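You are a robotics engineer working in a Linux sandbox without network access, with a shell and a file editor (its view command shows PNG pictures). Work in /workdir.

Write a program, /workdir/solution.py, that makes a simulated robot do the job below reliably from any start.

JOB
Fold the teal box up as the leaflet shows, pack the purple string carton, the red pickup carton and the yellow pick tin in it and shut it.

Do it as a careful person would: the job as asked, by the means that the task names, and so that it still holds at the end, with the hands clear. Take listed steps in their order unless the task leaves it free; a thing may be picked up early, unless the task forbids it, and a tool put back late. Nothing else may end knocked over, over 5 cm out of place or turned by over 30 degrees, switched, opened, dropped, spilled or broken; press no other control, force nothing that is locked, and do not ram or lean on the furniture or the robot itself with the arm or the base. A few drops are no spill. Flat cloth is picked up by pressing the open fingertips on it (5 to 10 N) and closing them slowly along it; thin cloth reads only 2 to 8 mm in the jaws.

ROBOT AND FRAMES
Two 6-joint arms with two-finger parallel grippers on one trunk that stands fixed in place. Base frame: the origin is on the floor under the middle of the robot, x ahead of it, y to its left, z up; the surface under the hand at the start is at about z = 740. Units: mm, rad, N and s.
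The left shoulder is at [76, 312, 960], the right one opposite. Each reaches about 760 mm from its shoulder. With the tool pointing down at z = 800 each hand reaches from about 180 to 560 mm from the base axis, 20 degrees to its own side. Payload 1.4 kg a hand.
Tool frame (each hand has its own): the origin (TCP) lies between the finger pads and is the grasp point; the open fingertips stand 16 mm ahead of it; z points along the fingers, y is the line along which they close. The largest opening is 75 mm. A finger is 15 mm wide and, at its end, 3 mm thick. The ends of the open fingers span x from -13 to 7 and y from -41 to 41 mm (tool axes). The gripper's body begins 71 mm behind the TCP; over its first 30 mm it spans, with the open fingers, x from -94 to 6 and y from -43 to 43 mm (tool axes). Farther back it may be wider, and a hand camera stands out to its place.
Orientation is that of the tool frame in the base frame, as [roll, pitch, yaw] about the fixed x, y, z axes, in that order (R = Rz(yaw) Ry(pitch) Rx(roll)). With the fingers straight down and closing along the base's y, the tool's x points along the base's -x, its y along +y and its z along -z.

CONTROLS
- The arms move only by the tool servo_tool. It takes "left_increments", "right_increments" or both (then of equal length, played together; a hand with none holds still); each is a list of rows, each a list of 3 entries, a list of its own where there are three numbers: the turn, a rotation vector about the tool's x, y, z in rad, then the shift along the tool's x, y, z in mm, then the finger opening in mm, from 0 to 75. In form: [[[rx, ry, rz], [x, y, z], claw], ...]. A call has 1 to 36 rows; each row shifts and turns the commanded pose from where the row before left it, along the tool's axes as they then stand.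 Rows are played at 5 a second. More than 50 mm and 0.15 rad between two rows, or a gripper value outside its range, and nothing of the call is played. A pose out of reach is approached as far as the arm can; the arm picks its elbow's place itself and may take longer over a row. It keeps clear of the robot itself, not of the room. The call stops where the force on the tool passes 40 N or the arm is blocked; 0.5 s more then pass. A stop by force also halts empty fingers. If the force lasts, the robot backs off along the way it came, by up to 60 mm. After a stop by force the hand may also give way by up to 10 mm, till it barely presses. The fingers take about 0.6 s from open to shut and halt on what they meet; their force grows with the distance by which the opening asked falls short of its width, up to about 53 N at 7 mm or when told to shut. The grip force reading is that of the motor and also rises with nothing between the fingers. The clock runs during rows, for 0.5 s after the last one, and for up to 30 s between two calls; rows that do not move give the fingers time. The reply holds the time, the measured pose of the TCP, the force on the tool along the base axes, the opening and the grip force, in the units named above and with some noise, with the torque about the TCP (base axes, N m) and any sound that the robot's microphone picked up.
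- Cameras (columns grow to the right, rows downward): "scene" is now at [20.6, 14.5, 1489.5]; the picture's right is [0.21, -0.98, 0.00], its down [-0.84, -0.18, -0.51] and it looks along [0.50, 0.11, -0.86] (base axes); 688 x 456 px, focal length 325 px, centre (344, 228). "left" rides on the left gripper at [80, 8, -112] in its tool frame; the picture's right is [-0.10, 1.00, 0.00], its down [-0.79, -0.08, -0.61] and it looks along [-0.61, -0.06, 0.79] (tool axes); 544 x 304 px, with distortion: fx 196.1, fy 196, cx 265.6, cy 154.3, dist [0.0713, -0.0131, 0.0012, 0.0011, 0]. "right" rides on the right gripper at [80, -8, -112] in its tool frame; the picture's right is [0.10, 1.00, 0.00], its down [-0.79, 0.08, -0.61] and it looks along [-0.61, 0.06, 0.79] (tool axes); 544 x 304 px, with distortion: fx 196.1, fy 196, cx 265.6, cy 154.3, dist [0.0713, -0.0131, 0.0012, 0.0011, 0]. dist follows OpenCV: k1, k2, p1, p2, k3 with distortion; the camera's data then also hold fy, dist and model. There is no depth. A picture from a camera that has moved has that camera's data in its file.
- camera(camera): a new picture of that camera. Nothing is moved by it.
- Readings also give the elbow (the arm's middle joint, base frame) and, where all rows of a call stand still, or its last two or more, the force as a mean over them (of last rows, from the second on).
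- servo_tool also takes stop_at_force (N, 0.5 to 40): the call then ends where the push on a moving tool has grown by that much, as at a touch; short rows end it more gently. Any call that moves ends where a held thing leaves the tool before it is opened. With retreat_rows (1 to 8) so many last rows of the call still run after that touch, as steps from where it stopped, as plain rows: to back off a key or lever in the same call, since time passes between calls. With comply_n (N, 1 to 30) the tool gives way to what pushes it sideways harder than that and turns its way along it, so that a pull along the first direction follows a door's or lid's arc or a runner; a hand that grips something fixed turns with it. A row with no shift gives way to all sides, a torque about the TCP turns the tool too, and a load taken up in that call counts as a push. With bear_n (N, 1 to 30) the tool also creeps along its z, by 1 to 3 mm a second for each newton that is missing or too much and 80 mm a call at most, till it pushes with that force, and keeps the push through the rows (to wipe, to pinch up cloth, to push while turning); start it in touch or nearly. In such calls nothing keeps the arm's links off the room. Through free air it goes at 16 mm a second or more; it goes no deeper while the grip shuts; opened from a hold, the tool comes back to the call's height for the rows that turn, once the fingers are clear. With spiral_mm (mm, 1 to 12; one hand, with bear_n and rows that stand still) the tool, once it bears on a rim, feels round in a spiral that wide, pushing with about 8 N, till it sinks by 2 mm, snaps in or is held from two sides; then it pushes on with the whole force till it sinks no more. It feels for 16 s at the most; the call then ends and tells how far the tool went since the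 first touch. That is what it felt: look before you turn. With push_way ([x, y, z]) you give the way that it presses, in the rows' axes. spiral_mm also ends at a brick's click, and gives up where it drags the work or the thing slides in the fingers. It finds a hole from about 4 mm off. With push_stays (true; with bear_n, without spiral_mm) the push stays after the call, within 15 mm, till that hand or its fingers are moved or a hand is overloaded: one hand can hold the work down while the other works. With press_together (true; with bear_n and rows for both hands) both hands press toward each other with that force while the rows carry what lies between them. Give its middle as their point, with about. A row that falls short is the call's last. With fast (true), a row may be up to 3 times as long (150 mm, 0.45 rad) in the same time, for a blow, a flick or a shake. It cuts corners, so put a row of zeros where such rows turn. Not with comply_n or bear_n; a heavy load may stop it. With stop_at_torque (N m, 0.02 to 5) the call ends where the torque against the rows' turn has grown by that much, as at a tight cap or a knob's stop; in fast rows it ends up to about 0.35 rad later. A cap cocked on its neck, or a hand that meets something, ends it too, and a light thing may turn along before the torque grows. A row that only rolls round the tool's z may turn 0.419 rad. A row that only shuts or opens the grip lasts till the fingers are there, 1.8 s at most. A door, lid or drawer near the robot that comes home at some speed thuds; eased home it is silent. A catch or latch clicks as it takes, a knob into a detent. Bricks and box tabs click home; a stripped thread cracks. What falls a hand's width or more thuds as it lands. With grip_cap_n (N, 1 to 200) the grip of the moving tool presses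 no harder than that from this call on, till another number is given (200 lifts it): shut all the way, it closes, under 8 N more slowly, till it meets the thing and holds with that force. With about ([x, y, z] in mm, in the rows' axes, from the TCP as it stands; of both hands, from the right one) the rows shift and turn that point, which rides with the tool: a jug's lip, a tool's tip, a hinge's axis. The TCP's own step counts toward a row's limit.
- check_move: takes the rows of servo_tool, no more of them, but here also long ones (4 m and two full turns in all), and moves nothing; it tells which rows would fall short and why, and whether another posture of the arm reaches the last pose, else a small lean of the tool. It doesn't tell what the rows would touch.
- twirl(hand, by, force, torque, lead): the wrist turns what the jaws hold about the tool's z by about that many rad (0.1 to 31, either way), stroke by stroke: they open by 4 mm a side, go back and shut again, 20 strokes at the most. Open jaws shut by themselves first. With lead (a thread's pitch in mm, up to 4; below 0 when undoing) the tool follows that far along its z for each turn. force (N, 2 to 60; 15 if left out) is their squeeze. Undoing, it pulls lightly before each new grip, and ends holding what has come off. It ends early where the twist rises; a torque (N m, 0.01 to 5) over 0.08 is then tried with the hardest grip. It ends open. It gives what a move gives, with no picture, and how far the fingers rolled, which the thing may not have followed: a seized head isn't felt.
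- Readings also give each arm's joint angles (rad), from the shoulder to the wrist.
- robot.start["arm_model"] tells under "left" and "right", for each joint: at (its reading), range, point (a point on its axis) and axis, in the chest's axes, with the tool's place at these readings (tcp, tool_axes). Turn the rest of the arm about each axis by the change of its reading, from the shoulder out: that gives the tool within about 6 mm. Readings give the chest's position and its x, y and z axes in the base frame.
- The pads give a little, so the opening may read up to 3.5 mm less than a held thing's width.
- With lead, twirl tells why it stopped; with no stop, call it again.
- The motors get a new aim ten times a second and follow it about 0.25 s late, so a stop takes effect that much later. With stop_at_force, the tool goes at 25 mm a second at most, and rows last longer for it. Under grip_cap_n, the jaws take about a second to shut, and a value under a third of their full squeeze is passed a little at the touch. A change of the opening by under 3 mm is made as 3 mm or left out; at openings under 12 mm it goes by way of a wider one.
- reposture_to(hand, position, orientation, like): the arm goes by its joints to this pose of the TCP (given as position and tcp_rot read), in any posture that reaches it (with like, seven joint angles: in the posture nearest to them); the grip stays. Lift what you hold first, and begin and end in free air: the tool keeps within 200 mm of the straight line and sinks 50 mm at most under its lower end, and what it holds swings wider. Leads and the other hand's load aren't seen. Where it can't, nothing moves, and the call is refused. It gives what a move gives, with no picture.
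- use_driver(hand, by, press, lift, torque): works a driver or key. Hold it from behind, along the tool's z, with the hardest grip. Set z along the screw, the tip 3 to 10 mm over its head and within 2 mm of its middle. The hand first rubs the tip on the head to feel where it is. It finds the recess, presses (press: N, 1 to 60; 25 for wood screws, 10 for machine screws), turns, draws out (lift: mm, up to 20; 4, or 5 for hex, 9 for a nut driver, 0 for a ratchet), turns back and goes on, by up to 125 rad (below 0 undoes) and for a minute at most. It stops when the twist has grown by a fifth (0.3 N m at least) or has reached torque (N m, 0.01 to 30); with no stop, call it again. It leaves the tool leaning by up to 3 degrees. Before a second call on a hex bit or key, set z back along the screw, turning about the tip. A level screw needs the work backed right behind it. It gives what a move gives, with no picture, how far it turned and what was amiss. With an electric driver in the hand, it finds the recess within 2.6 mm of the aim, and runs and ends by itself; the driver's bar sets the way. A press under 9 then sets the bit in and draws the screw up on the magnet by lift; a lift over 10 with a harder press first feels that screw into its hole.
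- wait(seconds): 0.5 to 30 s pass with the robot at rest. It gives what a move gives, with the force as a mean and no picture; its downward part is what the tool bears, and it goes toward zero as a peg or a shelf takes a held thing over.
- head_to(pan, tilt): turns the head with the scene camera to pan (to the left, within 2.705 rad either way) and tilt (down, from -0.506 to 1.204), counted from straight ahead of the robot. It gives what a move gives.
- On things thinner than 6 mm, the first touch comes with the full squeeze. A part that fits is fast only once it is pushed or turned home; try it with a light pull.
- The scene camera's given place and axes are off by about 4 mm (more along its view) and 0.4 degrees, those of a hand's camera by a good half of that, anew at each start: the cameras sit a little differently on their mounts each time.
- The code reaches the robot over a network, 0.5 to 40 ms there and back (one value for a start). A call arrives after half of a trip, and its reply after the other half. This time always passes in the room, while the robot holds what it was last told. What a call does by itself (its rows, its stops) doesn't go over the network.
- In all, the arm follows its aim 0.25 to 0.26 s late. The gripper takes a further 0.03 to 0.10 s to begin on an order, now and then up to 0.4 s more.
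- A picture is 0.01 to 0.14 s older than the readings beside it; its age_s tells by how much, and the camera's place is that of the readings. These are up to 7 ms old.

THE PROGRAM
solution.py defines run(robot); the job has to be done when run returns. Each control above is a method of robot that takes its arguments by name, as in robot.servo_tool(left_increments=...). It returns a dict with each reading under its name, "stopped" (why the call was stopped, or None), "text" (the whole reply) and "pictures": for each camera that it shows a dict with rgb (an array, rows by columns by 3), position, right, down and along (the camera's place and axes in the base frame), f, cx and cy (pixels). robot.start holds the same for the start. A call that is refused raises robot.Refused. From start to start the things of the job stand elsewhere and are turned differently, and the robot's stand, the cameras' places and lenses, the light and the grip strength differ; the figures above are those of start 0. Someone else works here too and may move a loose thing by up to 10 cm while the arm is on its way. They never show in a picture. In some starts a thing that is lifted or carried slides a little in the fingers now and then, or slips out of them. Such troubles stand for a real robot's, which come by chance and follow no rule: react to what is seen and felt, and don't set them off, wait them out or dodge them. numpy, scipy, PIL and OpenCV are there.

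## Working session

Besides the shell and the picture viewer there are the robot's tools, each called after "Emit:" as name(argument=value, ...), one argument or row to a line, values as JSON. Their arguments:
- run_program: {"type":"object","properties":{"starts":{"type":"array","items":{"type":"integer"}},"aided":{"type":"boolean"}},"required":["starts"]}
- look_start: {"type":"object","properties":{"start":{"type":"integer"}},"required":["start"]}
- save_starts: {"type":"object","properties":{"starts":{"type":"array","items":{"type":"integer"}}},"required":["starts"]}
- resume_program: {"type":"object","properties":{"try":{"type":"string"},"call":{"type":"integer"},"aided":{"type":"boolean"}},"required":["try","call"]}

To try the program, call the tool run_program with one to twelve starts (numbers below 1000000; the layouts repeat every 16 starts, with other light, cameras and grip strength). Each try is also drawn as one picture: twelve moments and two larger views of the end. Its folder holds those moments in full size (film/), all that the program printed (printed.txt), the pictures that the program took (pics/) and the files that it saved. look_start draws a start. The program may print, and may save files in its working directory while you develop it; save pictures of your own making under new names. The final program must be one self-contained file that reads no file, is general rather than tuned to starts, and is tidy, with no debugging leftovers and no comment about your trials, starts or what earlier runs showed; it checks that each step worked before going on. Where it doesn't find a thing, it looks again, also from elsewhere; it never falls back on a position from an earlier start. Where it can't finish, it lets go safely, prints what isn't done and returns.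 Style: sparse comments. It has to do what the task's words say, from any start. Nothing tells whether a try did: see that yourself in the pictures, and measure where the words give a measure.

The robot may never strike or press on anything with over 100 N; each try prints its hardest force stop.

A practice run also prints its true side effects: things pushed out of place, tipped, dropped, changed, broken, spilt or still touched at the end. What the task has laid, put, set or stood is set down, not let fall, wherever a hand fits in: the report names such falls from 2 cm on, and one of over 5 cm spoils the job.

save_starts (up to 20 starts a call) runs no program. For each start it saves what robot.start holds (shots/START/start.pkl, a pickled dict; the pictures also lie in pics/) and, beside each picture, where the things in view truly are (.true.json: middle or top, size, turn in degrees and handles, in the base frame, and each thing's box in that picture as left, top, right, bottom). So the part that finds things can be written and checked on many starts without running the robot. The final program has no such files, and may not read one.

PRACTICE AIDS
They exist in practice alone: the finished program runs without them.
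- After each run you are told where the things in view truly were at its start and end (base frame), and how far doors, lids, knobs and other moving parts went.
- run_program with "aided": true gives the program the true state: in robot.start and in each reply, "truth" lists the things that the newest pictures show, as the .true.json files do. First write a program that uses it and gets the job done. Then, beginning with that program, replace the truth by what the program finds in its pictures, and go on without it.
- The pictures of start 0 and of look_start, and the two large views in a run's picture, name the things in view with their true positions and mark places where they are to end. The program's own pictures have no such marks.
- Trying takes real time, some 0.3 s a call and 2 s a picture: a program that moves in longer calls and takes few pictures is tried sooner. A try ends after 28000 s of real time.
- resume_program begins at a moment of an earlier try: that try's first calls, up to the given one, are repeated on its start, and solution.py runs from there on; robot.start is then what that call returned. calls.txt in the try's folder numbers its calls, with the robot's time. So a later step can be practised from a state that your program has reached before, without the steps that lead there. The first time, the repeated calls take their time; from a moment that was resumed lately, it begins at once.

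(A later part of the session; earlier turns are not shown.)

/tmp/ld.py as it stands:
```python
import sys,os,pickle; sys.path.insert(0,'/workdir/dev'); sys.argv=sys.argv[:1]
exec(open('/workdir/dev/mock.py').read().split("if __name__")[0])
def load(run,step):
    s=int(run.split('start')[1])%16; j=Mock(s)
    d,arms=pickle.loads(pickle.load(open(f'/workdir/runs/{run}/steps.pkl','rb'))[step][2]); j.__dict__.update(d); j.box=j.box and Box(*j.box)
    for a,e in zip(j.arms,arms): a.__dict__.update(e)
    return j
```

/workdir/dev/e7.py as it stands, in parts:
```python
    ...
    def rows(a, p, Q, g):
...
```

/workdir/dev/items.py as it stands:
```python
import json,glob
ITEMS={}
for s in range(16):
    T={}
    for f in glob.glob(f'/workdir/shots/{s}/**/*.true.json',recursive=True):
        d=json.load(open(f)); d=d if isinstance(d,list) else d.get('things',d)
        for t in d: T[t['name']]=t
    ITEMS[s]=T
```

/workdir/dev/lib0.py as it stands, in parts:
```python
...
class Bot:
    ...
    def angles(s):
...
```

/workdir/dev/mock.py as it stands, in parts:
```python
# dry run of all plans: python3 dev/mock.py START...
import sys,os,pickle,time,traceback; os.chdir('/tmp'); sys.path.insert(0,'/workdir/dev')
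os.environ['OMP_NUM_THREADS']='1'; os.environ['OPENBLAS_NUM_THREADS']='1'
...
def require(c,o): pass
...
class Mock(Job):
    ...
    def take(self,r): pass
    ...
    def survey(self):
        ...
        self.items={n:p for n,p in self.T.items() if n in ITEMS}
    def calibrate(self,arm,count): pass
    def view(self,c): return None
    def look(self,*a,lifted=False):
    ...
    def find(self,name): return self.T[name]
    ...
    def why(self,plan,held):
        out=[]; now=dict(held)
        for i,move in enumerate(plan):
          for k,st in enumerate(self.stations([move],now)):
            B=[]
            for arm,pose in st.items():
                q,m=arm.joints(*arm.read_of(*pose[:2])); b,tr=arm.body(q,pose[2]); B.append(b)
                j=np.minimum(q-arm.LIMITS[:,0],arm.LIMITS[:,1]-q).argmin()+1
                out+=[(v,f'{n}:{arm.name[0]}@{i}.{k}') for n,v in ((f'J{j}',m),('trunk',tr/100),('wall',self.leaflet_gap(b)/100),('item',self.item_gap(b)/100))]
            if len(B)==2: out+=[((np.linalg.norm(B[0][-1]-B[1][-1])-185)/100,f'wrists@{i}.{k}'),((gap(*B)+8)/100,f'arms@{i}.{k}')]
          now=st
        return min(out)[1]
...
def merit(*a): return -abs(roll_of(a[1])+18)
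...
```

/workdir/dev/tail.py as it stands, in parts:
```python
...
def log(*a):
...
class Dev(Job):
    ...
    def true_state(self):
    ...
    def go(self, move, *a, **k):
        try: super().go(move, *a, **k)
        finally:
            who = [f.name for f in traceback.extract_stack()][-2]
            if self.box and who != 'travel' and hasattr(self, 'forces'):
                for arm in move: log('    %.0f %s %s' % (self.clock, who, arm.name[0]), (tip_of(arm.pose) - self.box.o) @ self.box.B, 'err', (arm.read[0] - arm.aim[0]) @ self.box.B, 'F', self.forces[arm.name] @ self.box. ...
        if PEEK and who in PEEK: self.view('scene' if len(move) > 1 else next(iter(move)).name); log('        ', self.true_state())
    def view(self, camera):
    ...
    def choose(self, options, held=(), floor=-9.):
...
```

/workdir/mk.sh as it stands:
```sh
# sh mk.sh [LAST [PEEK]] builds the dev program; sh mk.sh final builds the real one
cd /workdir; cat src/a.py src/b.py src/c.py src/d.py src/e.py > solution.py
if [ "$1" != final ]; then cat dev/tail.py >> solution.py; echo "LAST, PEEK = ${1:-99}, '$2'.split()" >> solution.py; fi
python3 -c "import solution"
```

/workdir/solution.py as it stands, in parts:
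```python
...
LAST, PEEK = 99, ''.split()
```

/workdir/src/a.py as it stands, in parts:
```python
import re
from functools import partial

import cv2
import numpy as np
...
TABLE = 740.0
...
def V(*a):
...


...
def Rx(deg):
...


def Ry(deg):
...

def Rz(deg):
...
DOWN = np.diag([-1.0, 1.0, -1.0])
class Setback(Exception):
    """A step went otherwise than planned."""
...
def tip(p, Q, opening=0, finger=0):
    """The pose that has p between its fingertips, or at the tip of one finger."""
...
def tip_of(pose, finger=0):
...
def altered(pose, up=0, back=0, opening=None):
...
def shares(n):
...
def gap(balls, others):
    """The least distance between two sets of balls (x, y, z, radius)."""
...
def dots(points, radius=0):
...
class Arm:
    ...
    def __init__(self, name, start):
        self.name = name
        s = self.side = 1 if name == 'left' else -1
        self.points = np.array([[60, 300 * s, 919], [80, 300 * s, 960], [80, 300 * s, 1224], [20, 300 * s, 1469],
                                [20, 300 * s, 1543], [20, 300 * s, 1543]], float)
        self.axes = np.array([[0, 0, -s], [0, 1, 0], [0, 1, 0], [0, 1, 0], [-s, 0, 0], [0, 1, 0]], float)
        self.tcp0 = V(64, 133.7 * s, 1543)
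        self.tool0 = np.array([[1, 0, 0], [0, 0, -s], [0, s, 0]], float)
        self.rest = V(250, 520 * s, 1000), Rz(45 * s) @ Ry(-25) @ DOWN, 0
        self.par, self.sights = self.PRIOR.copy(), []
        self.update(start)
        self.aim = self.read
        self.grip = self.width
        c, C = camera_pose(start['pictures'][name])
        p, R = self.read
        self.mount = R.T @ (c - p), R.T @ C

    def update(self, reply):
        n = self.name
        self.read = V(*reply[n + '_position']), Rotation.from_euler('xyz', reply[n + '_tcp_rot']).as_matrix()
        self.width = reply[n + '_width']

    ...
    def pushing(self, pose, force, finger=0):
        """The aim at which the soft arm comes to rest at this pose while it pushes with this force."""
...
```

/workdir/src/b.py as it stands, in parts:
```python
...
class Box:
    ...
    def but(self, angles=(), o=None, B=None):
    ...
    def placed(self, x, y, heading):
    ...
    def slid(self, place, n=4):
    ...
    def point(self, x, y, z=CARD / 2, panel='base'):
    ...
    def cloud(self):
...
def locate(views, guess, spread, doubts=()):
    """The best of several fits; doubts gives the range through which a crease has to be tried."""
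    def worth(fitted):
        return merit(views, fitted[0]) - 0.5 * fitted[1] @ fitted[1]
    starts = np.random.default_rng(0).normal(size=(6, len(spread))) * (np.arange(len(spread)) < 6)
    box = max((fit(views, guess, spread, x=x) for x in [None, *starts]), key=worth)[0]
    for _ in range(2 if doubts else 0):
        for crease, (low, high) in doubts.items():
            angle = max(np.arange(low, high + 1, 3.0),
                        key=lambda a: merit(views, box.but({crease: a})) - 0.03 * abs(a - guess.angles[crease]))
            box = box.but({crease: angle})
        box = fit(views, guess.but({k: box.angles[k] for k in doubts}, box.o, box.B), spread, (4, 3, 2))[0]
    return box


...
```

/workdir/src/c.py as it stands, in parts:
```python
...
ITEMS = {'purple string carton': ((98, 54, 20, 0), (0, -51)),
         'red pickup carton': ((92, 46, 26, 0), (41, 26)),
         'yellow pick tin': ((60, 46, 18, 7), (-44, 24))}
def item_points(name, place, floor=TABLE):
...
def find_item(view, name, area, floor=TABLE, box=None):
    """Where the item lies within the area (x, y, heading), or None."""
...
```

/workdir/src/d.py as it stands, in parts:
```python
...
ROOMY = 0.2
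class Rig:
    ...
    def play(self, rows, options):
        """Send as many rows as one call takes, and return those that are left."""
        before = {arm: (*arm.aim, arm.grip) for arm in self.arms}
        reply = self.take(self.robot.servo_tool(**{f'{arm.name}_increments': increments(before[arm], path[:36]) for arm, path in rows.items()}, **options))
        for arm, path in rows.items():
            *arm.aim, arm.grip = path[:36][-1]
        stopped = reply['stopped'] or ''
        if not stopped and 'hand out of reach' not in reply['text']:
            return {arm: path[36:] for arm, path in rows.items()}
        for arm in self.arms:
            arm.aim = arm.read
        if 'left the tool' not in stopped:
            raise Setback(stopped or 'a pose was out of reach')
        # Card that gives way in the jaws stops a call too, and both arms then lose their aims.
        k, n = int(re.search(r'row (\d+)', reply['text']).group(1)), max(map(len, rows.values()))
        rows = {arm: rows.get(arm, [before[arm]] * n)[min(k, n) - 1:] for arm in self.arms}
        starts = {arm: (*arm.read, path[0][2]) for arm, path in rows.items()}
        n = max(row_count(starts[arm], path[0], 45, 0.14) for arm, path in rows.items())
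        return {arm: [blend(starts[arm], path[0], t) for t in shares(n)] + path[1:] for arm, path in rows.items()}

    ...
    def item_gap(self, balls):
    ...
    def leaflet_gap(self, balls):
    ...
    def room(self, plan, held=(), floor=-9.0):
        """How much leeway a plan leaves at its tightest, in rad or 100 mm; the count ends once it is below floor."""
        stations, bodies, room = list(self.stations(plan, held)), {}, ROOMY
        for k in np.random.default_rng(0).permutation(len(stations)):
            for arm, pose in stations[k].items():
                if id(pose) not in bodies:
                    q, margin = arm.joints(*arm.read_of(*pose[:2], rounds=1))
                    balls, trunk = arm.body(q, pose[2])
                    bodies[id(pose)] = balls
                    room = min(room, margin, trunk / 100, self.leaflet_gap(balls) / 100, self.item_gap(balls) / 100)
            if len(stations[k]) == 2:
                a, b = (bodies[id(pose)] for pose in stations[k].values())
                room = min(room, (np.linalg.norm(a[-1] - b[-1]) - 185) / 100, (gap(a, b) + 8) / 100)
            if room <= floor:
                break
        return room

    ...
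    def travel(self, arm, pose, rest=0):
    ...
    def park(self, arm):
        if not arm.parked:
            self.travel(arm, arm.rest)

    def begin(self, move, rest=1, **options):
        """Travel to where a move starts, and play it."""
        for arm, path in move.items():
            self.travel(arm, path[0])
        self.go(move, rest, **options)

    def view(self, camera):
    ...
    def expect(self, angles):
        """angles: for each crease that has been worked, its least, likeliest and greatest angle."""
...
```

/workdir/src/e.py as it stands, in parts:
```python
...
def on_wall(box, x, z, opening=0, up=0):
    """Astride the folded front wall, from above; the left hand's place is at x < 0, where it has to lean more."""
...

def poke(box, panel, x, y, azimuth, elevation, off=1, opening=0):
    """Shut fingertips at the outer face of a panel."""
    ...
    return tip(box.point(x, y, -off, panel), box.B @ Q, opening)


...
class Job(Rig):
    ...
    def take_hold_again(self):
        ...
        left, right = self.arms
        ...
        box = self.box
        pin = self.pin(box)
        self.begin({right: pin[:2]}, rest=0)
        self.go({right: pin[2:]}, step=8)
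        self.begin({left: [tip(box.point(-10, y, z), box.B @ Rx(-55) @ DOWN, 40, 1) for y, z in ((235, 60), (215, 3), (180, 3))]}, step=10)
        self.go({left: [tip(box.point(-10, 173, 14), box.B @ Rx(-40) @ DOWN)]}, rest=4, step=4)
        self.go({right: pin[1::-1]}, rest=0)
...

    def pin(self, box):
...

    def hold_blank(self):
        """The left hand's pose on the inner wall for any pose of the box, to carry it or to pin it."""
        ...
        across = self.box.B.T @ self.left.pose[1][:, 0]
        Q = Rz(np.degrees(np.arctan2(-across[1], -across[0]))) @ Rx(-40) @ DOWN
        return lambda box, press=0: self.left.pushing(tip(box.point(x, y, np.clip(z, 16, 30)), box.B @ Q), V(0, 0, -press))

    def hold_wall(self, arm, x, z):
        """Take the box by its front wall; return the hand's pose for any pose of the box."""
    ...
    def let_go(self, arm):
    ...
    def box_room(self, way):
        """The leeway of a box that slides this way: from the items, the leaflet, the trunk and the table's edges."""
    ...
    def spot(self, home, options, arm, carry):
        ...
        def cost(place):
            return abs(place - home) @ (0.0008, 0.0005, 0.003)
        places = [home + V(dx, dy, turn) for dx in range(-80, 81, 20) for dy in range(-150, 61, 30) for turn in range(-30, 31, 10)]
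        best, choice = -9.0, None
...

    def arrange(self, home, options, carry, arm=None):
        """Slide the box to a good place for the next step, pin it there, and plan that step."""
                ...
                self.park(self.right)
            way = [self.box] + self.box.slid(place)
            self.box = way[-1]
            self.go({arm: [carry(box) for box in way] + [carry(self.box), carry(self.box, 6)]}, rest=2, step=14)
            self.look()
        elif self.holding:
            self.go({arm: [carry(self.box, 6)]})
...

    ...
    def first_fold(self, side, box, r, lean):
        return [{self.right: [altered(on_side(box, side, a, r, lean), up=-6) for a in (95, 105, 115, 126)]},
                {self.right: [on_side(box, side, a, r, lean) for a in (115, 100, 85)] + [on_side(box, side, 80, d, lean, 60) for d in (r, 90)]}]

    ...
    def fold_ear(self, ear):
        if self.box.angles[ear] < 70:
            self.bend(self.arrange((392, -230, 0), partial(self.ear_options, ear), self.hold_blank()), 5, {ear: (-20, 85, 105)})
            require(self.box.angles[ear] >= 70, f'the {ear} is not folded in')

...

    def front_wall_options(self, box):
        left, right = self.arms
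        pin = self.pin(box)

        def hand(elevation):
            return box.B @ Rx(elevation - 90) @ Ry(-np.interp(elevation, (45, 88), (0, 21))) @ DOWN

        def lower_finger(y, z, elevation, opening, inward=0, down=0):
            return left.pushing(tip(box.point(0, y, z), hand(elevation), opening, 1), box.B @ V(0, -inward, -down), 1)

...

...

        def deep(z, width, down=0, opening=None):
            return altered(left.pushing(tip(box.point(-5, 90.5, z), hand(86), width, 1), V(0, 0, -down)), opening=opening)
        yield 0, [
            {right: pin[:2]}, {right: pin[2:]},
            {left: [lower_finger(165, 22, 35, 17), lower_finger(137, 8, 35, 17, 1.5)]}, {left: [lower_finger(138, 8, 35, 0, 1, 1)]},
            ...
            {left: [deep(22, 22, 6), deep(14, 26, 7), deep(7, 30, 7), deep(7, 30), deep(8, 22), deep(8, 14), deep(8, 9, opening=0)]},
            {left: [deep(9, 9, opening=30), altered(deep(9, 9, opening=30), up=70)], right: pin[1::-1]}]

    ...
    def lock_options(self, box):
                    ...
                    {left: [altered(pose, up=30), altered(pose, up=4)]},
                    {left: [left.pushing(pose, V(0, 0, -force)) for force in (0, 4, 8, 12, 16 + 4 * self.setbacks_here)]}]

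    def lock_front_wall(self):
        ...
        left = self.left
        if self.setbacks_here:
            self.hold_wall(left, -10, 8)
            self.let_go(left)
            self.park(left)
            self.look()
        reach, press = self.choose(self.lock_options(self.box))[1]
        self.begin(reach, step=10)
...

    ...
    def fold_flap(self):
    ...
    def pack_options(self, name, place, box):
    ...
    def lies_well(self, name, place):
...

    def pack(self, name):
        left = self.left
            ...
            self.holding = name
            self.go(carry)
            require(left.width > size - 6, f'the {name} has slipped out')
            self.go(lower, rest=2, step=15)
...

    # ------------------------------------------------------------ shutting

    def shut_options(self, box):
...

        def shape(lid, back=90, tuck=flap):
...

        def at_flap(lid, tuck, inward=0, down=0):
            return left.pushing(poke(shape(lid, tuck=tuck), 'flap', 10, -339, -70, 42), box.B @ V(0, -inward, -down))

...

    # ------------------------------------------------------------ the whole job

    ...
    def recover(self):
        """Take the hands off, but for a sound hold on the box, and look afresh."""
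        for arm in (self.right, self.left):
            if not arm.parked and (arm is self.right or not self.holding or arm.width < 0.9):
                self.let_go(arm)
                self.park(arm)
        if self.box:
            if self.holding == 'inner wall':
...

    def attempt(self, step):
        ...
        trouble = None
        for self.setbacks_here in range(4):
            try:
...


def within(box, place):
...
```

```bash
cd /workdir; cp -r src /tmp/src_076; cat > /tmp/e1.py <<'E'
import sys; sys.path.insert(0,'/workdir/dev'); from sub import *
sub('a',"""        self.grip = self.width
        c, C""","""        self.grip, self.astray = self.width, False
        c, C""",
"""        self.width = reply[n + '_width']""","""        self.width, self.angles = reply[n + '_width'], reply[n + '_joint angles']""")
sub('d',"""        if not stopped and 'hand out of reach' not in reply['text']:
            return {arm: path[36:] for arm, path in rows.items()}
        for arm in self.arms:
            arm.aim = arm.read
        if 'left the tool' not in stopped:
            raise Setback(stopped or 'a pose was out of reach')
""","""        if not stopped:
            for arm in rows:
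                if f'{arm.name} hand out of reach' in reply['text']:
                    arm.astray = True
            if any(arm.astray for arm in rows) and 'hand out of reach' in reply['text']:
                raise Setback('a pose was out of reach')
            return {arm: path[36:] for arm, path in rows.items()}
        for arm in self.arms:
            arm.aim, arm.astray = arm.read, False
        if 'left the tool' not in stopped:
            raise Setback(stopped)
""","(gap(a, b) + 8) / 100","(gap(a, b) - 15) / 100",
"""            self.travel(arm, arm.rest)
""","""            self.travel(arm, arm.rest)
        if arm.astray:
            # A row that fell short has left the aim unknown; this move sets it anew.
            p, R = arm.read
            self.take(self.robot.reposture_to(hand=arm.name, position=p.tolist(), like=list(arm.angles),
                                              orientation=Rotation.from_matrix(R).as_euler('xyz').tolist()))
            arm.aim, arm.astray = (p, R), False
""")
sub('b',"""        for crease, (low, high) in doubts.items():
            angle = max(np.arange(low, high + 1, 3.0),
                        key=lambda a: merit(views, box.but({crease: a})) - 0.03 * abs(a - guess.angles[crease]))
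            box = box.but({crease: angle})
""","""        for group in groups:
            trials = [dict(zip(group, angles)) for angles in product(*(np.arange(doubts[k][0], doubts[k][1] + 1, 3.0 * len(group)) for k in group))]
            box = box.but(max(trials, key=lambda t: merit(views, box.but(t)) - 0.03 * sum(abs(t[k] - guess.angles[k]) for k in t)))
""","""    for _ in range(2 if doubts else 0):
""","""    singles, linked = [(k,) for k in doubts], [('back wall', 'lid')] * ('back wall' in doubts and 'lid' in doubts)
    for groups in (linked + singles, singles) if doubts else ():
""")
sub('a',"from functools import partial\n","from functools import partial\nfrom itertools import product\n")
sub('e',"""    def hold_blank(self):""","""    def hold_blank(self, elevation=50):""",
"""np.arctan2(-across[1], -across[0]))) @ Rx(-40) @ DOWN""","""np.arctan2(-across[1], -across[0]))) @ Rx(elevation - 90) @ DOWN""",
"""partial(self.ear_options, ear), self.hold_blank()), 5, {ear: (-20, 85, 105)})""","""partial(self.ear_options, ear), carry), 5, {ear: (-20, 85, 105)})""",
"""        if self.box.angles[ear] < 70:
""","""        if self.box.angles[ear] < 70:
            carry = self.hold_blank(33 if ear == 'far front ear' else 50)
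""",
"""            way = [self.box] + self.box.slid(place)
            self.box = way[-1]
            self.go({arm: [carry(box) for box in way] + [carry(self.box), carry(self.box, 6)]}, rest=2, step=14)
            self.look()
""","""            for lead in (0, 1):
                way = [self.box] + self.box.slid(place + lead * (place - self.box.place))
                self.box = self.box.placed(*place)
                self.go({arm: [carry(box) for box in way] + [carry(way[-1]), carry(way[-1], 6)]}, rest=2, step=14)
                self.look()
                if np.linalg.norm((place - self.box.place) * (1, 1, 2)) < 7:
                    break
""",
"""def poke(box,""","""def from_front(box, elevation):
    \"\"\"The left hand's turn for jaws that close across the front wall; the steeper it is, the more it leans sideways.\"\"\"
    return box.B @ Rx(elevation - 90) @ Ry(-np.interp(elevation, (45, 88), (0, 21))) @ DOWN


def poke(box,""",
"""        pin = self.pin(box)

        def hand(elevation):
            return box.B @ Rx(elevation - 90) @ Ry(-np.interp(elevation, (45, 88), (0, 21))) @ DOWN
""","""        pin, hand = self.pin(box), partial(from_front, box)
""",
"""        if self.setbacks_here:
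            self.hold_wall(left, -10, 8)
            self.let_go(left)
            self.park(left)
            self.look()
""","""        self.hold_wall(left, -10, 20)
        # A light grip that slides down draws the tabs into the mouths of their slots.
        self.go({left: [left.pushing(on_wall(self.box, -10, 12), V(0, 0, -18 - 3 * self.setbacks_here))]}, rest=3, step=8, grip_cap_n=9)
        self.go({left: [on_wall(self.box, -10, 12)]}, step=12)
        self.let_go(left)
        self.park(left)
        self.look()
""",
"""(arm is self.right or not self.holding or arm.width < 0.9):
                self.let_go(arm)
                self.park(arm)
""","""(arm is self.right or not self.holding or arm.width < 0.9 or arm.astray):
                self.let_go(arm)
            if arm is self.right or not self.holding:
                self.park(arm)
""")
cut('e',"        def at_flap(lid, tuck","    # ------------------------------------------------------------ the whole job",'''        def cradle(lid, tuck, inward=0, down=0, slack=0):
            """One finger holds the lid down while the other bends the flap in."""
            bent = shape(lid, tuck=tuck)
            on_lid, on_flap = bent.point(10, -291, -slack, 'lid'), bent.point(10, -339, -slack, 'flap')
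            _, y, z = (on_lid - on_flap) @ box.B
            pose = tip(on_flap, from_front(box, min(88, np.degrees(np.arctan2(-y, z)))), np.hypot(y, z), 1)
            return left.pushing(pose, box.B @ V(0, -inward, -down))
        stop = poke(shape(70), 'back wall', 10, -128, 75, 40)
        for azimuth in (50, 62, 40):
            def lifting(back, lid, r, elevation, off=2):
                return poke(shape(lid, back), 'lid', -20, -r, azimuth, elevation, off)
            over = [lifting(90, low + (62 - low) * t, 283 - 40 * t, 25 + 22 * t) for t in shares(4)]
            yield 0.001 * abs(azimuth - 50), [
                {right: [lifting(start, low, 350, 20, 20), lifting(start, low, 280, 20, 16)]},
                {right: [lifting(start + (90 - start) * t, low, 283, 20 + 5 * t) for t in np.linspace(0, 1, 7)]},
                {left: [on_wall(box, -25, 30, 30)]},
                {left: [on_wall(box, -25, 72, 30), tip(box.point(-25, 160, 85), box.B @ Ry(-21) @ DOWN)]}, {right: over},
                {left: [altered(cradle(60, flap, slack=8), back=45), cradle(62, flap, slack=5), cradle(66, flap + 5, 0, 1)]},
                {right: [altered(over[-1], back=50), altered(stop, back=70), stop]},
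                {left: [cradle(68, 95, 2.5, 1.5), cradle(68, 110, 4, 2), cradle(76, 105, 3.5, 2), cradle(81, 97, 3, 2)],
                 right: [right.pushing(stop, box.B @ V(0, 2, 0))]},
                {left: [cradle(81, 97)]}, {right: [stop, altered(stop, back=60)]}]

    def shut(self):
        left, right = self.arms
        if self.box.angles['back wall'] + self.box.angles['lid'] < 168:
            if self.box.angles['flap'] < 52:
                self.fold_flap()
            plan = self.arrange((425, -130, -3), self.shut_options, self.hold_wall(left, -25, 30))
            reach, lift, release, away, over, touch, back_up, tuck, tucked, leave = plan
            self.begin(reach)
            self.expect({'back wall': (0, 89, 93), 'lid': (15, 90, 96), 'flap': (-15, 68, 100)})
            self.go(lift)
            self.holding = None
            self.go(release, rest=3)
            self.go(away)
            self.go(over)
            self.box = self.box.but({'lid': 60})
            self.begin(touch, rest=2)
            self.go(back_up, rest=2)
            self.go(tuck, rest=2, step=6)
            require(tip_of(left.pose, -1)[2] < tip_of(tucked[left][0], -1)[2] + 10, 'the flap has not gone in')
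            self.box = self.box.but({'lid': 90, 'flap': 88})
            self.press_lid()
            self.go(leave, rest=0)
        else:
            self.travel(left, altered(self.on_lid(), up=50))
            self.press_lid()
        for arm in self.arms:
            self.park(arm)
        self.doubts = {}
        self.expect({'back wall': (0, 89, 93), 'lid': (15, 90, 96), 'flap': (-15, 88, 100)})
        self.look()
        require(self.box.angles['back wall'] + self.box.angles['lid'] > 175, 'the lid stands ajar')

    def on_lid(self):
        """One fingertip on the shut lid and one on the front wall, which keeps the lid from sinking in."""
        return tip(self.box.point(10, 88, 56.3), from_front(self.box, 88), 34, 1)

    def press_lid(self):
        left, home = self.left, self.on_lid()
        self.go({left: [left.pushing(home, V(0, 0, -force)) for force in (2, 6 + 3 * self.setbacks_here)]}, rest=5, step=5)
        self.go({left: [home, altered(home, up=50)]}, rest=0, step=15)

''')
sub('dev/mock.py',"    def calibrate(self","""    def hold_blank(self,elevation=50):
        self.holding='inner wall'; return lambda box,press=0: tip(box.point(-10,175,22),box.B@Rx(elevation-90)@DOWN)
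    def calibrate(self""","(gap(*B)+8)/100","(gap(*B)-15)/100")
E
python3 /tmp/e1.py; python3 -c "
import pickle; s=pickle.load(open('shots/0/start.pkl','rb')); print(list(s))"; sh mk.sh 99 ""; (python3 dev/mock.py 0 1 2 3 4 5 6 7 > /tmp/m1.txt 2>&1 &  python3 dev/mock.py 8 9 10 11 12 13 14 15 > /tmp/m2.txt 2>&1; wait); cat /tmp/m1.txt /tmp/m2.txt | grep -E "===|FAIL|@|Error" | cut -c1-210
```

```text
['stopped', 'text', 'clock', 'left_position', 'left_tcp_rot', 'left_contact_force', 'left_torque', 'left_width', 'left_finger_force', 'left_joint angles', 'left_elbow', 'right_position', 'right_tcp_rot', 'right_contact_force', 'right_torque', 'right_width', 'right_finger_force', 'right_joint angles', 'right_elbow', 'chest position', 'chest axes', 'head pan, tilt', 'pictures', 'arm_model']
=== start 0 edge 300 [ 500. -110.  166.]
=== start 1 edge 300 [ 424. -125. -177.]
=== start 2 edge 250 [ 418. -189.  163.]
=== start 3 edge 200 [ 361. -186.  174.]
=== start 4 edge 300 [ 490. -215.  159.]
14 fold the front wall | 304s cpu 5 | [ 392. -230.  -20.] spot [ 392. -230.  -20.] 4.8s; arrange w-0.03 r-0.03 item:l@4.0; FAIL Setback('a pose is out of reach of the left arm')[('fold_front_wall', 1339), ('go'
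=== start 5 edge 250 [ 392. -227. -180.]
11 fold the far front ear | 231s cpu 1 | [ 392. -230.   -0.] spot None 1.2s; arrange w-0.01 r0.01 item:l@0.0
14 fold the front wall | 333s cpu 5 | [ 352. -260.  -10.] spot [ 352. -260.  -10.] 5.0s; arrange w0.01 r0.01 item:l@4.0
=== start 6 edge 200 [ 343. -217. -172.]
=== start 7 edge 250 [412. -72. 179.]
=== start 8 edge 350 [ 491. -193. -165.]
=== start 9 edge 300 [497. -84. 176.]
=== start 10 edge 300 [467. -90. 157.]
=== start 11 edge 250 [ 463. -275.  178.]
=== start 12 edge 250 [ 385. -103.  175.]
=== start 13 edge 250 [ 426. -109.  176.]
=== start 14 edge 250 [ 467. -186.  176.]
=== start 15 edge 300 [ 472. -116.  174.]
```

```bash
cd /workdir; cat > /tmp/e1.py <<'E'
import sys; sys.path.insert(0,'/workdir/dev'); from sub import *
sub('d',"""                    room = min(room, margin, trunk / 100, self.leaflet_gap(balls) / 100, self.item_gap(balls) / 100)
""","""                    borne = V(0, 0, 0.6 * max(0, TABLE - tip_of(pose)[2]), 0)
                    room = min(room, margin, trunk / 100, self.leaflet_gap(balls) / 100, self.item_gap(balls + borne) / 100)
""")
sub('dev/mock.py',"('item',self.item_gap(b)/100)","('item',self.item_gap(b+V(0,0,.6*max(0,TABLE-tip_of(pose)[2]),0))/100)")
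E
python3 /tmp/e1.py; cat > /tmp/t1.py <<'E'
exec(open('/tmp/ld.py').read())
for s in (4,5,11,6,8,3):
    j=Mock(s); j.survey(); print(s,j.near,{n[:3]:p for n,p in j.items.items()})
j=Mock(4); j.survey(); items=j.items
for h in (-20,-10,0,10,20):
  for y in (-230,-260,-290,-320):
    out=[]
    for x in (330,360,390,420):
        box=j.box.placed(x,y,h); plan=next(j.front_wall_options(box))[1]
        j.items={}; r=j.room(plan); w=j.why(plan,{}); j.items=items
        out.append('%.2f %-13s %.2f'%(r,w,j.room(plan)))
    print(h,y,' | '.join(out))
E
python3 /tmp/t1.py
```

```text
4 300 {'pur': array([501.,  70.,  39.]), 'red': array([354.,   7., -75.]), 'yel': array([645.,  39.,  64.])}
5 250 {'pur': array([423., 123.,  -4.]), 'red': array([362.,  28.,   9.]), 'yel': array([598.,  86., -66.])}
11 250 {'pur': array([480.,  65.,  57.]), 'red': array([326.,  52.,  90.]), 'yel': array([589.,  -2., 166.])}
6 200 {'pur': array([ 590.,  100., -137.]), 'red': array([430., 142.,  91.]), 'yel': array([475.,  29.,  32.])}
8 350 {'pur': array([517., 121., -96.]), 'red': array([403., 125., -91.]), 'yel': array([664.,   6., 178.])}
3 200 {'pur': array([429., 146., 104.]), 'red': array([255.,  42.,  66.]), 'yel': array([274., 173.,  62.])}
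-20 -230 0.12 wrists@10.3   -0.11 | 0.12 wrists@10.3   0.06 | -0.01 J3:l@9.1      -0.01 | -0.26 J3:l@9.1      -0.26
-20 -260 0.09 J4:l@11.1     0.03 | -0.06 J3:l@11.1     -0.06 | -0.23 J3:l@11.1     -0.23 | -0.43 J3:l@9.1      -0.43
-20 -290 -0.16 J3:l@11.1     -0.16 | -0.31 J3:l@11.1     -0.31 | -0.47 J3:l@11.1     -0.47 | -0.64 J3:l@11.1     -0.64
-20 -320 -0.42 J3:l@11.1     -0.42 | -0.56 J3:l@11.1     -0.56 | -0.71 J3:l@11.1     -0.71 | -0.88 J3:l@11.1     -0.88
-10 -230 0.11 wrists@10.3   -0.28 | 0.11 wrists@10.3   -0.16 | 0.10 J4:l@11.1     -0.04 | -0.08 J3:l@11.1     -0.08
-10 -260 0.11 wrists@10.3   -0.12 | 0.01 J3:l@11.1     -0.04 | -0.15 J3:l@11.1     -0.15 | -0.32 J3:l@11.1     -0.32
-10 -290 -0.11 J3:l@11.1     -0.11 | -0.24 J3:l@11.1     -0.24 | -0.39 J3:l@11.1     -0.39 | -0.55 J3:l@11.1     -0.55
-10 -320 -0.37 J3:l@11.1     -0.37 | -0.50 J3:l@11.1     -0.50 | -0.65 J3:l@11.1     -0.65 | -0.80 J3:l@11.1     -0.80
0 -230 0.05 trunk:l@4.3   -0.20 | 0.10 wrists@10.3   -0.27 | 0.10 wrists@10.3   -0.18 | -0.03 J3:l@11.1     -0.10
0 -260 0.05 trunk:l@4.3   -0.15 | 0.04 J4:l@11.1     -0.12 | -0.11 J3:l@11.1     -0.11 | -0.27 J3:l@11.1     -0.27
0 -290 -0.09 J4:l@11.1     -0.13 | -0.22 J3:l@11.1     -0.22 | -0.36 J3:l@11.1     -0.36 | -0.51 J3:l@11.1     -0.51
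0 -320 -0.36 J3:l@11.1     -0.36 | -0.48 J3:l@11.1     -0.48 | -0.62 J3:l@11.1     -0.62 | -0.76 J3:l@11.1     -0.76
10 -230 -0.19 trunk:l@4.3   -0.19 | 0.10 trunk:l@4.3   -0.20 | 0.10 wrists@10.3   -0.27 | -0.02 J4:l@11.1     -0.24
10 -260 -0.19 trunk:l@4.3   -0.19 | 0.03 J4:l@11.1     -0.20 | -0.11 J4:l@11.1     -0.16 | -0.26 J4:l@11.1     -0.26
10 -290 -0.19 trunk:l@4.3   -0.19 | -0.24 J4:l@11.1     -0.24 | -0.37 J4:l@11.1     -0.37 | -0.51 J4:l@11.1     -0.51
10 -320 -0.40 J4:l@11.1     -0.40 | -0.51 J4:l@11.1     -0.51 | -0.63 J4:l@11.1     -0.63 | -0.77 J4:l@11.1     -0.77
20 -230 -0.39 trunk:l@4.3   -0.39 | -0.10 trunk:l@4.3   -0.10 | 0.09 wrists@10.2   -0.19 | -0.05 J4:l@11.1     -0.24
20 -260 -0.39 trunk:l@4.3   -0.39 | -0.10 trunk:l@4.3   -0.10 | -0.16 J4:l@11.1     -0.20 | -0.30 J4:l@11.1     -0.30
20 -290 -0.39 trunk:l@4.3   -0.39 | -0.30 J4:l@11.1     -0.30 | -0.42 J4:l@11.1     -0.42 | -0.55 J4:l@11.1     -0.55
20 -320 -0.47 J4:l@11.1     -0.47 | -0.57 J3:l@10.3     -0.57 | -0.69 J3:l@10.3     -0.69 | -0.82 J3:l@10.3     -0.82
```

```bash
cd /workdir; cat > /tmp/e1.py <<'E'
import sys; sys.path.insert(0,'/workdir/dev'); from sub import *
sub('e',"def from_front(box, elevation):","def from_front(box, elevation, lean=21):","np.interp(elevation, (45, 88), (0, 21))","np.interp(elevation, (45, 88), (0, lean))",
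"""    def front_wall_options(self, box):
        left, right = self.arms
        pin, hand = self.pin(box), partial(from_front, box)
""","""    def front_wall_options(self, box):
        for lean in (21, 29):
            yield 0.005 * (lean - 21), self.front_wall_plan(box, partial(from_front, box, lean=lean))

    def front_wall_plan(self, box, hand):
        left, right = self.arms
        pin = self.pin(box)
""","""        yield 0, [
            {right: pin[:2]}, {right: pin[2:]},""","""        return [
            {right: pin[:2]}, {right: pin[2:]},""",
"altered(deep(9, 9, opening=30), up=70)]","on_wall(box, -10, 72, 30)]")
E
python3 /tmp/e1.py; cat > /tmp/t1.py <<'E'
exec(open('/tmp/ld.py').read())
for s in (4,5):
  j=Mock(s); j.survey(); items=j.items
  for h in (-30,-20,-10,0):
    for y in (-230,-260,-290):
        out=[]
        for x in (330,350,370,390):
            box=j.box.placed(x,y,h); w,plan=j.choose(j.front_wall_options(box))
            out.append('%.2f %-13s %.2f'%(j.room(plan),j.why(plan,{}),j.box_room([box])))
        print(s,h,y,' | '.join(out))
E
python3 /tmp/t1.py
```

```text
4 -30 -230 -0.05 J3:l@2.0      -0.24 | -0.24 J3:l@2.0      -0.24 | -0.43 J3:l@2.0      -0.09 | -0.62 J4:l@2.0      -0.06
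4 -30 -260 -0.16 J3:l@4.0      -0.03 | -0.35 J3:l@2.0      0.02 | -0.54 J3:l@2.0      0.07 | -0.72 J3:l@2.0      0.15
4 -30 -290 -0.35 J3:l@9.1      0.01 | -0.49 J3:l@9.1      0.08 | -0.66 J3:l@4.0      0.15 | -0.84 J3:l@2.0      0.15
4 -20 -230 -0.11 item:l@4.1    -0.09 | 0.01 item:l@4.2    -0.07 | 0.11 item:l@4.0    -0.26 | -0.01 J3:l@9.1      -0.22
4 -20 -260 0.03 item:l@4.0    0.05 | 0.18 J3:l@9.1      0.01 | 0.03 J3:l@9.1      -0.04 | -0.13 J3:l@9.1      0.01
4 -20 -290 0.11 J3:l@9.1      0.05 | -0.03 J3:l@9.1      0.11 | -0.17 J3:l@9.1      0.16 | -0.32 J3:l@9.1      0.20
4 -10 -230 -0.28 item:l@4.0    -0.15 | -0.24 item:l@4.0    -0.18 | -0.12 item:l@4.1    -0.12 | -0.04 item:l@4.0    -0.07
4 -10 -260 -0.12 item:l@4.0    0.08 | -0.10 item:l@4.0    0.11 | 0.04 item:l@4.0    0.17 | 0.12 J3:l@10.3     0.00
4 -10 -290 -0.10 item:l@4.0    0.08 | -0.06 item:l@4.0    0.15 | -0.05 J3:l@10.3     0.20 | -0.14 J3:l@10.3     0.20
4 0 -230 -0.20 item:l@4.0    -0.16 | -0.27 item:l@4.0    -0.16 | -0.28 item:l@4.0    -0.15 | -0.18 item:l@4.0    -0.15
4 0 -260 -0.15 item:l@4.0    0.10 | -0.12 item:l@4.0    0.10 | -0.12 item:l@4.0    0.10 | -0.11 item:l@4.0    0.14
4 0 -290 -0.13 item:l@4.0    0.12 | -0.16 J3:l@10.3     0.18 | -0.13 item:l@4.0    0.20 | -0.19 J3:l@11.1     0.20
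5 -30 -230 -0.05 J3:l@2.0      0.10 | -0.24 J3:l@2.0      0.13 | -0.43 J3:l@2.0      0.15 | -0.62 J4:l@2.0      0.15
5 -30 -260 -0.16 J3:l@4.0      0.15 | -0.35 J3:l@2.0      0.15 | -0.54 J3:l@2.0      0.15 | -0.72 J3:l@2.0      0.15
5 -30 -290 -0.35 J3:l@9.1      0.15 | -0.49 J3:l@9.1      0.15 | -0.66 J3:l@4.0      0.15 | -0.84 J3:l@2.0      0.15
5 -20 -230 -0.06 item:l@4.0    0.04 | 0.05 item:l@4.0    0.06 | 0.20 item:l@3.0    0.09 | 0.06 J3:l@9.0      0.12
5 -20 -260 0.20 item:l@4.0    0.15 | 0.18 J3:l@9.1      0.15 | 0.03 J3:l@9.1      0.15 | -0.13 J3:l@9.1      0.18
5 -20 -290 0.11 J3:l@9.1      0.15 | -0.03 J3:l@9.1      0.15 | -0.17 J3:l@9.1      0.16 | -0.32 J3:l@9.1      0.20
5 -10 -230 -0.12 item:l@4.0    0.15 | -0.12 item:l@4.0    0.15 | -0.13 item:l@4.0    0.09 | -0.01 item:l@4.0    0.12
5 -10 -260 0.01 item:l@4.0    0.15 | 0.04 item:l@4.0    0.19 | 0.06 item:l@4.0    0.20 | 0.12 J3:l@10.3     0.20
5 -10 -290 0.10 trunk:l@10.2  0.15 | 0.04 J3:l@10.3     0.19 | -0.05 J3:l@10.3     0.20 | -0.14 J3:l@10.3     0.20
5 0 -230 -0.12 item:l@4.0    0.17 | -0.13 item:l@4.0    0.20 | -0.12 item:l@4.0    0.20 | -0.12 item:l@4.0    0.20
5 0 -260 -0.08 item:l@4.0    0.17 | -0.07 item:l@4.0    0.20 | -0.05 item:l@4.0    0.20 | -0.03 item:l@4.0    0.20
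5 0 -290 -0.08 J3:l@10.3     0.17 | -0.04 J3:l@11.1     0.20 | -0.11 J3:l@11.1     0.20 | -0.19 J3:l@11.1     0.20
```

```bash
cd /workdir; cat > /tmp/e1.py <<'E'
import sys; sys.path.insert(0,'/workdir/dev'); from sub import *
cut('e',"        places = [home + V(dx, dy, turn)","    def arrange(",'''
        def worth(place, price, best):
            way, floor = self.box.slid(place), best + price
            room = self.box_room(way) if ROOMY > floor else floor
            if room > floor:
                room = min(room, self.room([{arm: [carry(box) for box in way]}], floor=floor))
            if room > floor:
                room = min(room, self.choose(options(way[-1]), {arm: carry(way[-1])} if arm is self.left else (), floor)[0])
            return room - price if room > floor else -9.0
        here = self.box.place
        best, choice = worth(here, cost(here) - 0.04, -9.0), None
        for steps in (product(range(-80, 81, 20), range(-150, 61, 30), range(-30, 31, 10)), product((-10, 0, 10), (-15, 0, 15), (-5, 0, 5))):
            for place in sorted(np.array(list(steps)) + (home if choice is None else choice), key=cost):
                value = worth(place, cost(place), best)
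                if value > best:
                    best, choice = value, place
        return choice

''')
cut('e',"    def pack(self, name):","    # ------------------------------------------------------------ shutting",'''    def drag_options(self, name, place):
        left, top = self.left, V(*place[:2], TABLE + ITEMS[name][0][2])
        way = V(430, 130, top[2]) - top
        way *= min(1, 100 / np.linalg.norm(way))
        for lean, spin in product((10, 30, 45, 56, 64), (90, -90)):
            Q = Rz(np.degrees(np.arctan2(place[1] - 300, place[0] - 60))) @ Ry(-lean) @ Rz(spin) @ DOWN
            yield 0.001 * lean, [{left: [tip(top + V(0, 0, z), Q) for z in (45, 10)]},
                                 {left: [left.pushing(tip(top + way * t, Q), V(0, 0, -3.5)) for t in (0, 0, 0.5, 1)]},
                                 {left: [tip(top + way + V(0, 0, z), Q) for z in (3, 45)]}]

    def bring_in_reach(self, name):
        """Draw an item that cannot be grasped where it lies to a better place; return where it is."""
        for attempt in range(3):
            self.park(self.left)
            self.look()
            place = self.find(name)
            self.items.pop(name, None)
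            hemmed_in = gap(dots(item_points(name, place)), self.box.cloud()) < 22
            if attempt == 2 or within(self.box, place) or not hemmed_in and self.room(self.choose(self.pack_options(name, place, self.box))[1]) > 0:
                return place
            reach, drag, leave = self.choose(self.drag_options(name, place))[1]
            self.begin(reach)
            self.go(drag, step=8)
            self.go(leave, rest=0)

    def pack(self, name):
        left = self.left
        place = self.bring_in_reach(name)
        if not self.lies_well(name, place):
            self.travel(left, self.choose(self.pack_options(name, place, self.box))[1][0][left][0], rest=3)
            seen = find_item(self.view('left'), name, (place[0] - 60, place[0] + 60, place[1] - 60, place[1] + 60), box=self.box)
            require(seen is not None and np.linalg.norm(seen[:2] - place[:2]) < 20, f'the {name} is not where it was')
            reach, carry, lower, leave = self.choose(self.pack_options(name, seen, self.box))[1]
            self.begin(reach, rest=2)
            self.go({left: [altered(left.goal, opening=0)]}, rest=4, grip_cap_n=20)
            size = leave[left][0][2] - 10
            require(size - 6 < left.width < size + 4, f'the {name} is not in the jaws')
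            self.way_back = [altered(pose, opening=0) for pose in reach[left]]
            self.go(carry, keep_on=False)
            require(left.width > size - 6, f'the {name} has slipped out')
            self.go(lower, rest=2, step=15)
            self.way_back = None
            self.go({left: leave[left][:1]}, rest=3, grip_cap_n=200)
            self.go(leave, rest=0)
            self.park(left)
            self.look()
            place = self.find(name)
        require(self.lies_well(name, place), f'the {name} does not lie well inside')
        self.items.pop(name, None)
        self.packed[name] = place

''')
sub('e',"(place[0] - 60, place[0] + 60, place[1] - 60, place[1] + 60)","(place[0] - 90, place[0] + 90, place[1] - 90, place[1] + 90)",
"            self.go(carry, keep_on=False)\n","            self.go(carry)\n",
"        self.holding = None\n        self.setbacks =","        self.holding = self.way_back = None\n        self.setbacks =",
'''        """Take the hands off, but for a sound hold on the box, and look afresh."""
''','''        """Put back what is carried, take the hands off, but for a sound hold on the box, and look afresh."""
        way_back, self.way_back = self.way_back, None
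        if way_back and self.left.width > 30:
            self.go({self.left: [altered(self.left.pose, up=way_back[0][0][2] + 10 - self.left.pose[0][2], opening=0)] + way_back}, rest=2, step=20)
''',"for self.setbacks_here in range(4):","for self.setbacks_here in range(5):",
"16 + 4 * self.setbacks_here","16 + 3 * self.setbacks_here","-18 - 3 * self.setbacks_here","-18 - 2 * self.setbacks_here","6 + 3 * self.setbacks_here","6 + 2 * self.setbacks_here")
sub('dev/tail.py',"        if PEEK and who in PEEK: self.view('scene' if len(move) > 1 else next(iter(move)).name); log('        ', self.true_state())",
"        if PEEK and who in PEEK: self.view('scene'); log('        ', self.true_state())")
E
python3 /tmp/e1.py;  sh mk.sh 99 "shut press_lid lock_front_wall"; (python3 dev/mock.py 0 1 2 3 4 5 6 7 > /tmp/m1.txt 2>&1 &  python3 dev/mock.py 8 9 10 11 12 13 14 15 > /tmp/m2.txt 2>&1; wait); cat /tmp/m1.txt /tmp/m2.txt | grep -E "FAIL|@|Error| r0.0|margin" | cut -c1-210; grep -A30 "start 4" /tmp/m1.txt | cut -c1-150
```

```text
5 take hold of the blank | 34s cpu 1 | [ 425. -153.    3.] take_hold w0.07 r0.08
22 pack the purple string | 508s cpu 0 | [ 405. -120.  -20.] bring_in_reach w0.09 r0.09; pack w0.09 r0.09; pack w0.09 r0.09
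5 take hold of the blank | 77s cpu 1 | [ 325. -272.    1.] take_hold w-0.05 r0.05
9 set the far side uprig | 177s cpu 3 | [ 390. -245.   -0.] spot [ 390. -245.    0.] 2.6s; arrange w0.08 r0.08
21 set the box ready | 528s cpu 3 | [ 365. -165.  -20.] spot [ 365. -165.  -20.] 2.6s; arrange w0.04 r0.04 J3:l@0.1
22 pack the purple string | 557s cpu 0 | [ 365. -165.  -20.] bring_in_reach w0.03 r0.04 J3:l@1.5; pack w0.03 r0.04 J3:l@1.5; pack w0.03 r0.04 J3:l@1.5
24 pack the yellow pick t | 632s cpu 1 | [ 365. -165.  -20.] bring_in_reach w-0.04 r0.06; pack w-0.04 r0.06; pack w-0.04 r0.06
11 fold the far front ear | 237s cpu 2 | [ 392. -245.   -0.] spot None 1.4s; arrange w0.03 r0.04 item:l@0.0
15 lock the front wall | 370s cpu 0 | [ 352. -230.   -0.] lock_front_wall left margin 0.60 trunk -15; lock_front_wall left margin 0.60 trunk -12
2 lay the blank out | 65s cpu 4 | [ 428. -117.   -1.] [426. -89.  13.]; travel right margin 0.01 trunk 118; begin right margin 0.01 trunk 333; lay_out right margin 0.01 trunk 327; lay_out right margin 0.01 trun
11 fold the far front ear | 253s cpu 1 | [ 392. -230.   -0.] spot None 0.7s; arrange w0.06 r0.09
22 pack the purple string | 562s cpu 0 | [ 405. -120.  -20.] bring_in_reach w0.08 r0.08; pack w0.08 r0.08; pack w0.08 r0.08
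2 lay the blank out | 47s cpu 2 | [ 428. -146.   -0.] [ 417. -116.    7.]; travel right margin 0.01 trunk 117; begin right margin 0.01 trunk 310; lay_out right margin 0.01 trunk 303; lay_out right margin 0.01 t
=== start 4 edge 300 [ 490. -215.  159.]
2 lay the blank out | 42s cpu 3 | [ 425. -261.   -0.] [ 461. -264.   -9.]; [ 425. -261.   -0.]
5 take hold of the blank | 68s cpu 1 | [ 425. -289.   -0.] take_hold w0.17 r0.20
6 raise the near side | 88s cpu 4 | [ 415. -255.   -0.] spot [ 425. -255.    0.] 3.2s; raise_side w0.12 r0.20; raise_side w0.12 r0.20
7 set the near side upri | 119s cpu 4 | [ 365. -255.  -15.] spot [ 365. -255.  -15.] 3.3s; arrange w0.12 r0.12
8 raise the far side | 144s cpu 2 | [ 372. -250.  -15.] spot None 1.1s; raise_side w0.15 r0.20; raise_side w0.18 r0.20
9 set the far side uprig | 177s cpu 3 | [ 390. -245.   -0.] spot [ 390. -245.    0.] 2.6s; arrange w0.08 r0.08
10 fold the near front ea | 212s cpu 1 | [ 392. -350.   -0.] spot [ 392. -350.    0.] 0.9s; arrange w0.18 r0.20
11 fold the far front ear | 235s cpu 0 | [ 392. -350.   -0.] spot None 0.3s; arrange w0.17 r0.20
12 fold the far back ear  | 264s cpu 0 | [ 392. -275.   -0.] spot [ 392. -275.    0.] 0.2s; arrange w0.20 r0.20
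13 fold the near back ear | 285s cpu 0 | [ 392. -275.   -0.] spot None 0.1s; arrange w0.20 r0.20
14 fold the front wall | 342s cpu 7 | [ 392. -260.  -10.] spot [ 392. -260.  -10.] 7.1s; arrange w0.07 r0.11
16 bend the back wall | 411s cpu 0 | [ 470. -175.  -15.] spot [ 470. -175.  -15.] 0.2s; arrange w0.20 r0.20
17 raise the back wall | 446s cpu 0 | [ 470. -175.  -15.] spot None 0.1s; arrange w0.19 r0.20
18 fold the far wing in | 472s cpu 1 | [ 440. -150.  -55.] spot [ 440. -150.  -55.] 0.4s; arrange w0.20 r0.20
19 fold the near wing in | 497s cpu 0 | [ 440. -150.  -55.] spot None 0.1s; arrange w0.20 r0.20
20 fold the flap in | 521s cpu 0 | [ 420. -200.  -10.] spot [ 420. -200.  -10.] 0.2s; arrange w0.20 r0.20
21 set the box ready | 528s cpu 3 | [ 365. -165.  -20.] spot [ 365. -165.  -20.] 2.6s; arrange w0.04 r0.04 J3:l@0.1
22 pack the purple string | 557s cpu 0 | [ 365. -165.  -20.] bring_in_reach w0.03 r0.04 J3:l@1.5; pack w0.03 r0.04 J3:l@1.5; pack w0.03 r0.04 J3:l@1.5
23 pack the red pickup ca | 608s cpu 1 | [ 365. -165.  -20.] bring_in_reach w0.19 r0.20; bring_in_reach w0.19 r0.20; pack w0.19 r0.20; pack w0.19 r0.2
24 pack the yellow pick t | 632s cpu 1 | [ 365. -165.  -20.] bring_in_reach w-0.04 r0.06; pack w-0.04 r0.06; pack w-0.04 r0.06
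25 shut the lid | 680s cpu 1 | [ 425. -115.   -3.] spot [ 425. -115.   -3.] 0.3s; arrange w0.20 r0.20
=== start 5 edge 250 [ 392. -227. -180.]
2 lay the blank out | 42s cpu 4 | [ 373. -261.   -2.] [ 400. -263.   -8.]; [ 373. -261.   -2.]
5 take hold of the blank | 76s cpu 1 | [ 372. -289.   -2.] take_hold w0.04 r0.11
6 raise the near side | 97s cpu 4 | [ 429. -210.   -0.] spot [ 435. -210.    0.] 3.7s; raise_side w0.14 r0.17; raise_side w0.16 r0.17
7 set the near side upri | 132s cpu 2 | [ 365. -210.  -10.] spot [ 365. -210.  -10.] 2.3s; arrange w0.11 r0.11
8 raise the far side | 159s cpu 4 | [ 366. -219.  -15.] spot [ 365. -225.  -15.] 4.0s; raise_side w0.15 r0.20; raise_side w0.15 r0.20
9 set the far side uprig | 183s cpu 2 | [ 366. -219.  -15.] spot None 1.7s; arrange w0.18 r0.19
10 fold the near front ea | 213s cpu 1 | [ 392. -245.   -0.] spot [ 392. -245.    0.] 0.5s; arrange w0.18 r0.20
11 fold the far front ear | 237s cpu 2 | [ 392. -245.   -0.] spot None 1.4s; arrange w0.03 r0.04 item:l@0.0Traceback (most recent call last):
  File "/tmp/e1.py", line 73, in <module>
    sub('e',"(place[0] - 60, place[0] + 60, place[1] - 60, place[1] + 60)","(place[0] - 90, place[0] + 90, place[1] - 90, place[1] + 90)",
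    ~~~^^^^^^^^^^^^^^^^^^^^^^^^^^^^^^^^^^^^^^^^^^^^^^^^^^^^^^^^^^^^^^^^^^^^^^^^^^^^^^^^^^^^^^^^^^^^^^^^^^^^^^^^^^^^^^^^^^^^^^^^^^^^^^^^^^^
    "            self.go(carry, keep_on=False)\n","            self.go(carry)\n",
    ^^^^^^^^^^^^^^^^^^^^^^^^^^^^^^^^^^^^^^^^^^^^^^^^^^^^^^^^^^^^^^^^^^^^^^^^^^^^^
    ...<6 lines>...
    ''',"for self.setbacks_here in range(4):","for self.setbacks_here in range(5):",
    ^^^^^^^^^^^^^^^^^^^^^^^^^^^^^^^^^^^^^^^^^^^^^^^^^^^^^^^^^^^^^^^^^^^^^^^^^^^^^^^^
    "16 + 4 * self.setbacks_here","16 + 3 * self.setbacks_here","-18 - 3 * self.setbacks_here","-18 - 2 * self.setbacks_here","6 + 3 * self.setbacks_here","6 + 2 * self.setbacks_here")
    ^^^^^^^^^^^^^^^^^^^^^^^^^^^^^^^^^^^^^^^^^^^^^^^^^^^^^^^^^^^^^^^^^^^^^^^^^^^^^^^^^^^^^^^^^^^^^^^^^^^^^^^^^^^^^^^^^^^^^^^^^^^^^^^^^^^^^^^^^^^^^^^^^^^^^^^^^^^^^^^^^^^^^^^^^^^^^^^^^^^^
  File "/workdir/dev/sub.py", line 4, in sub
    assert s.count(a)==1,(f,a,s.count(a)); s=s.replace(a,b)
           ^^^^^^^^^^^^^
AssertionError: ('/workdir/src/e.py', '6 + 3 * self.setbacks_here', 2)
```

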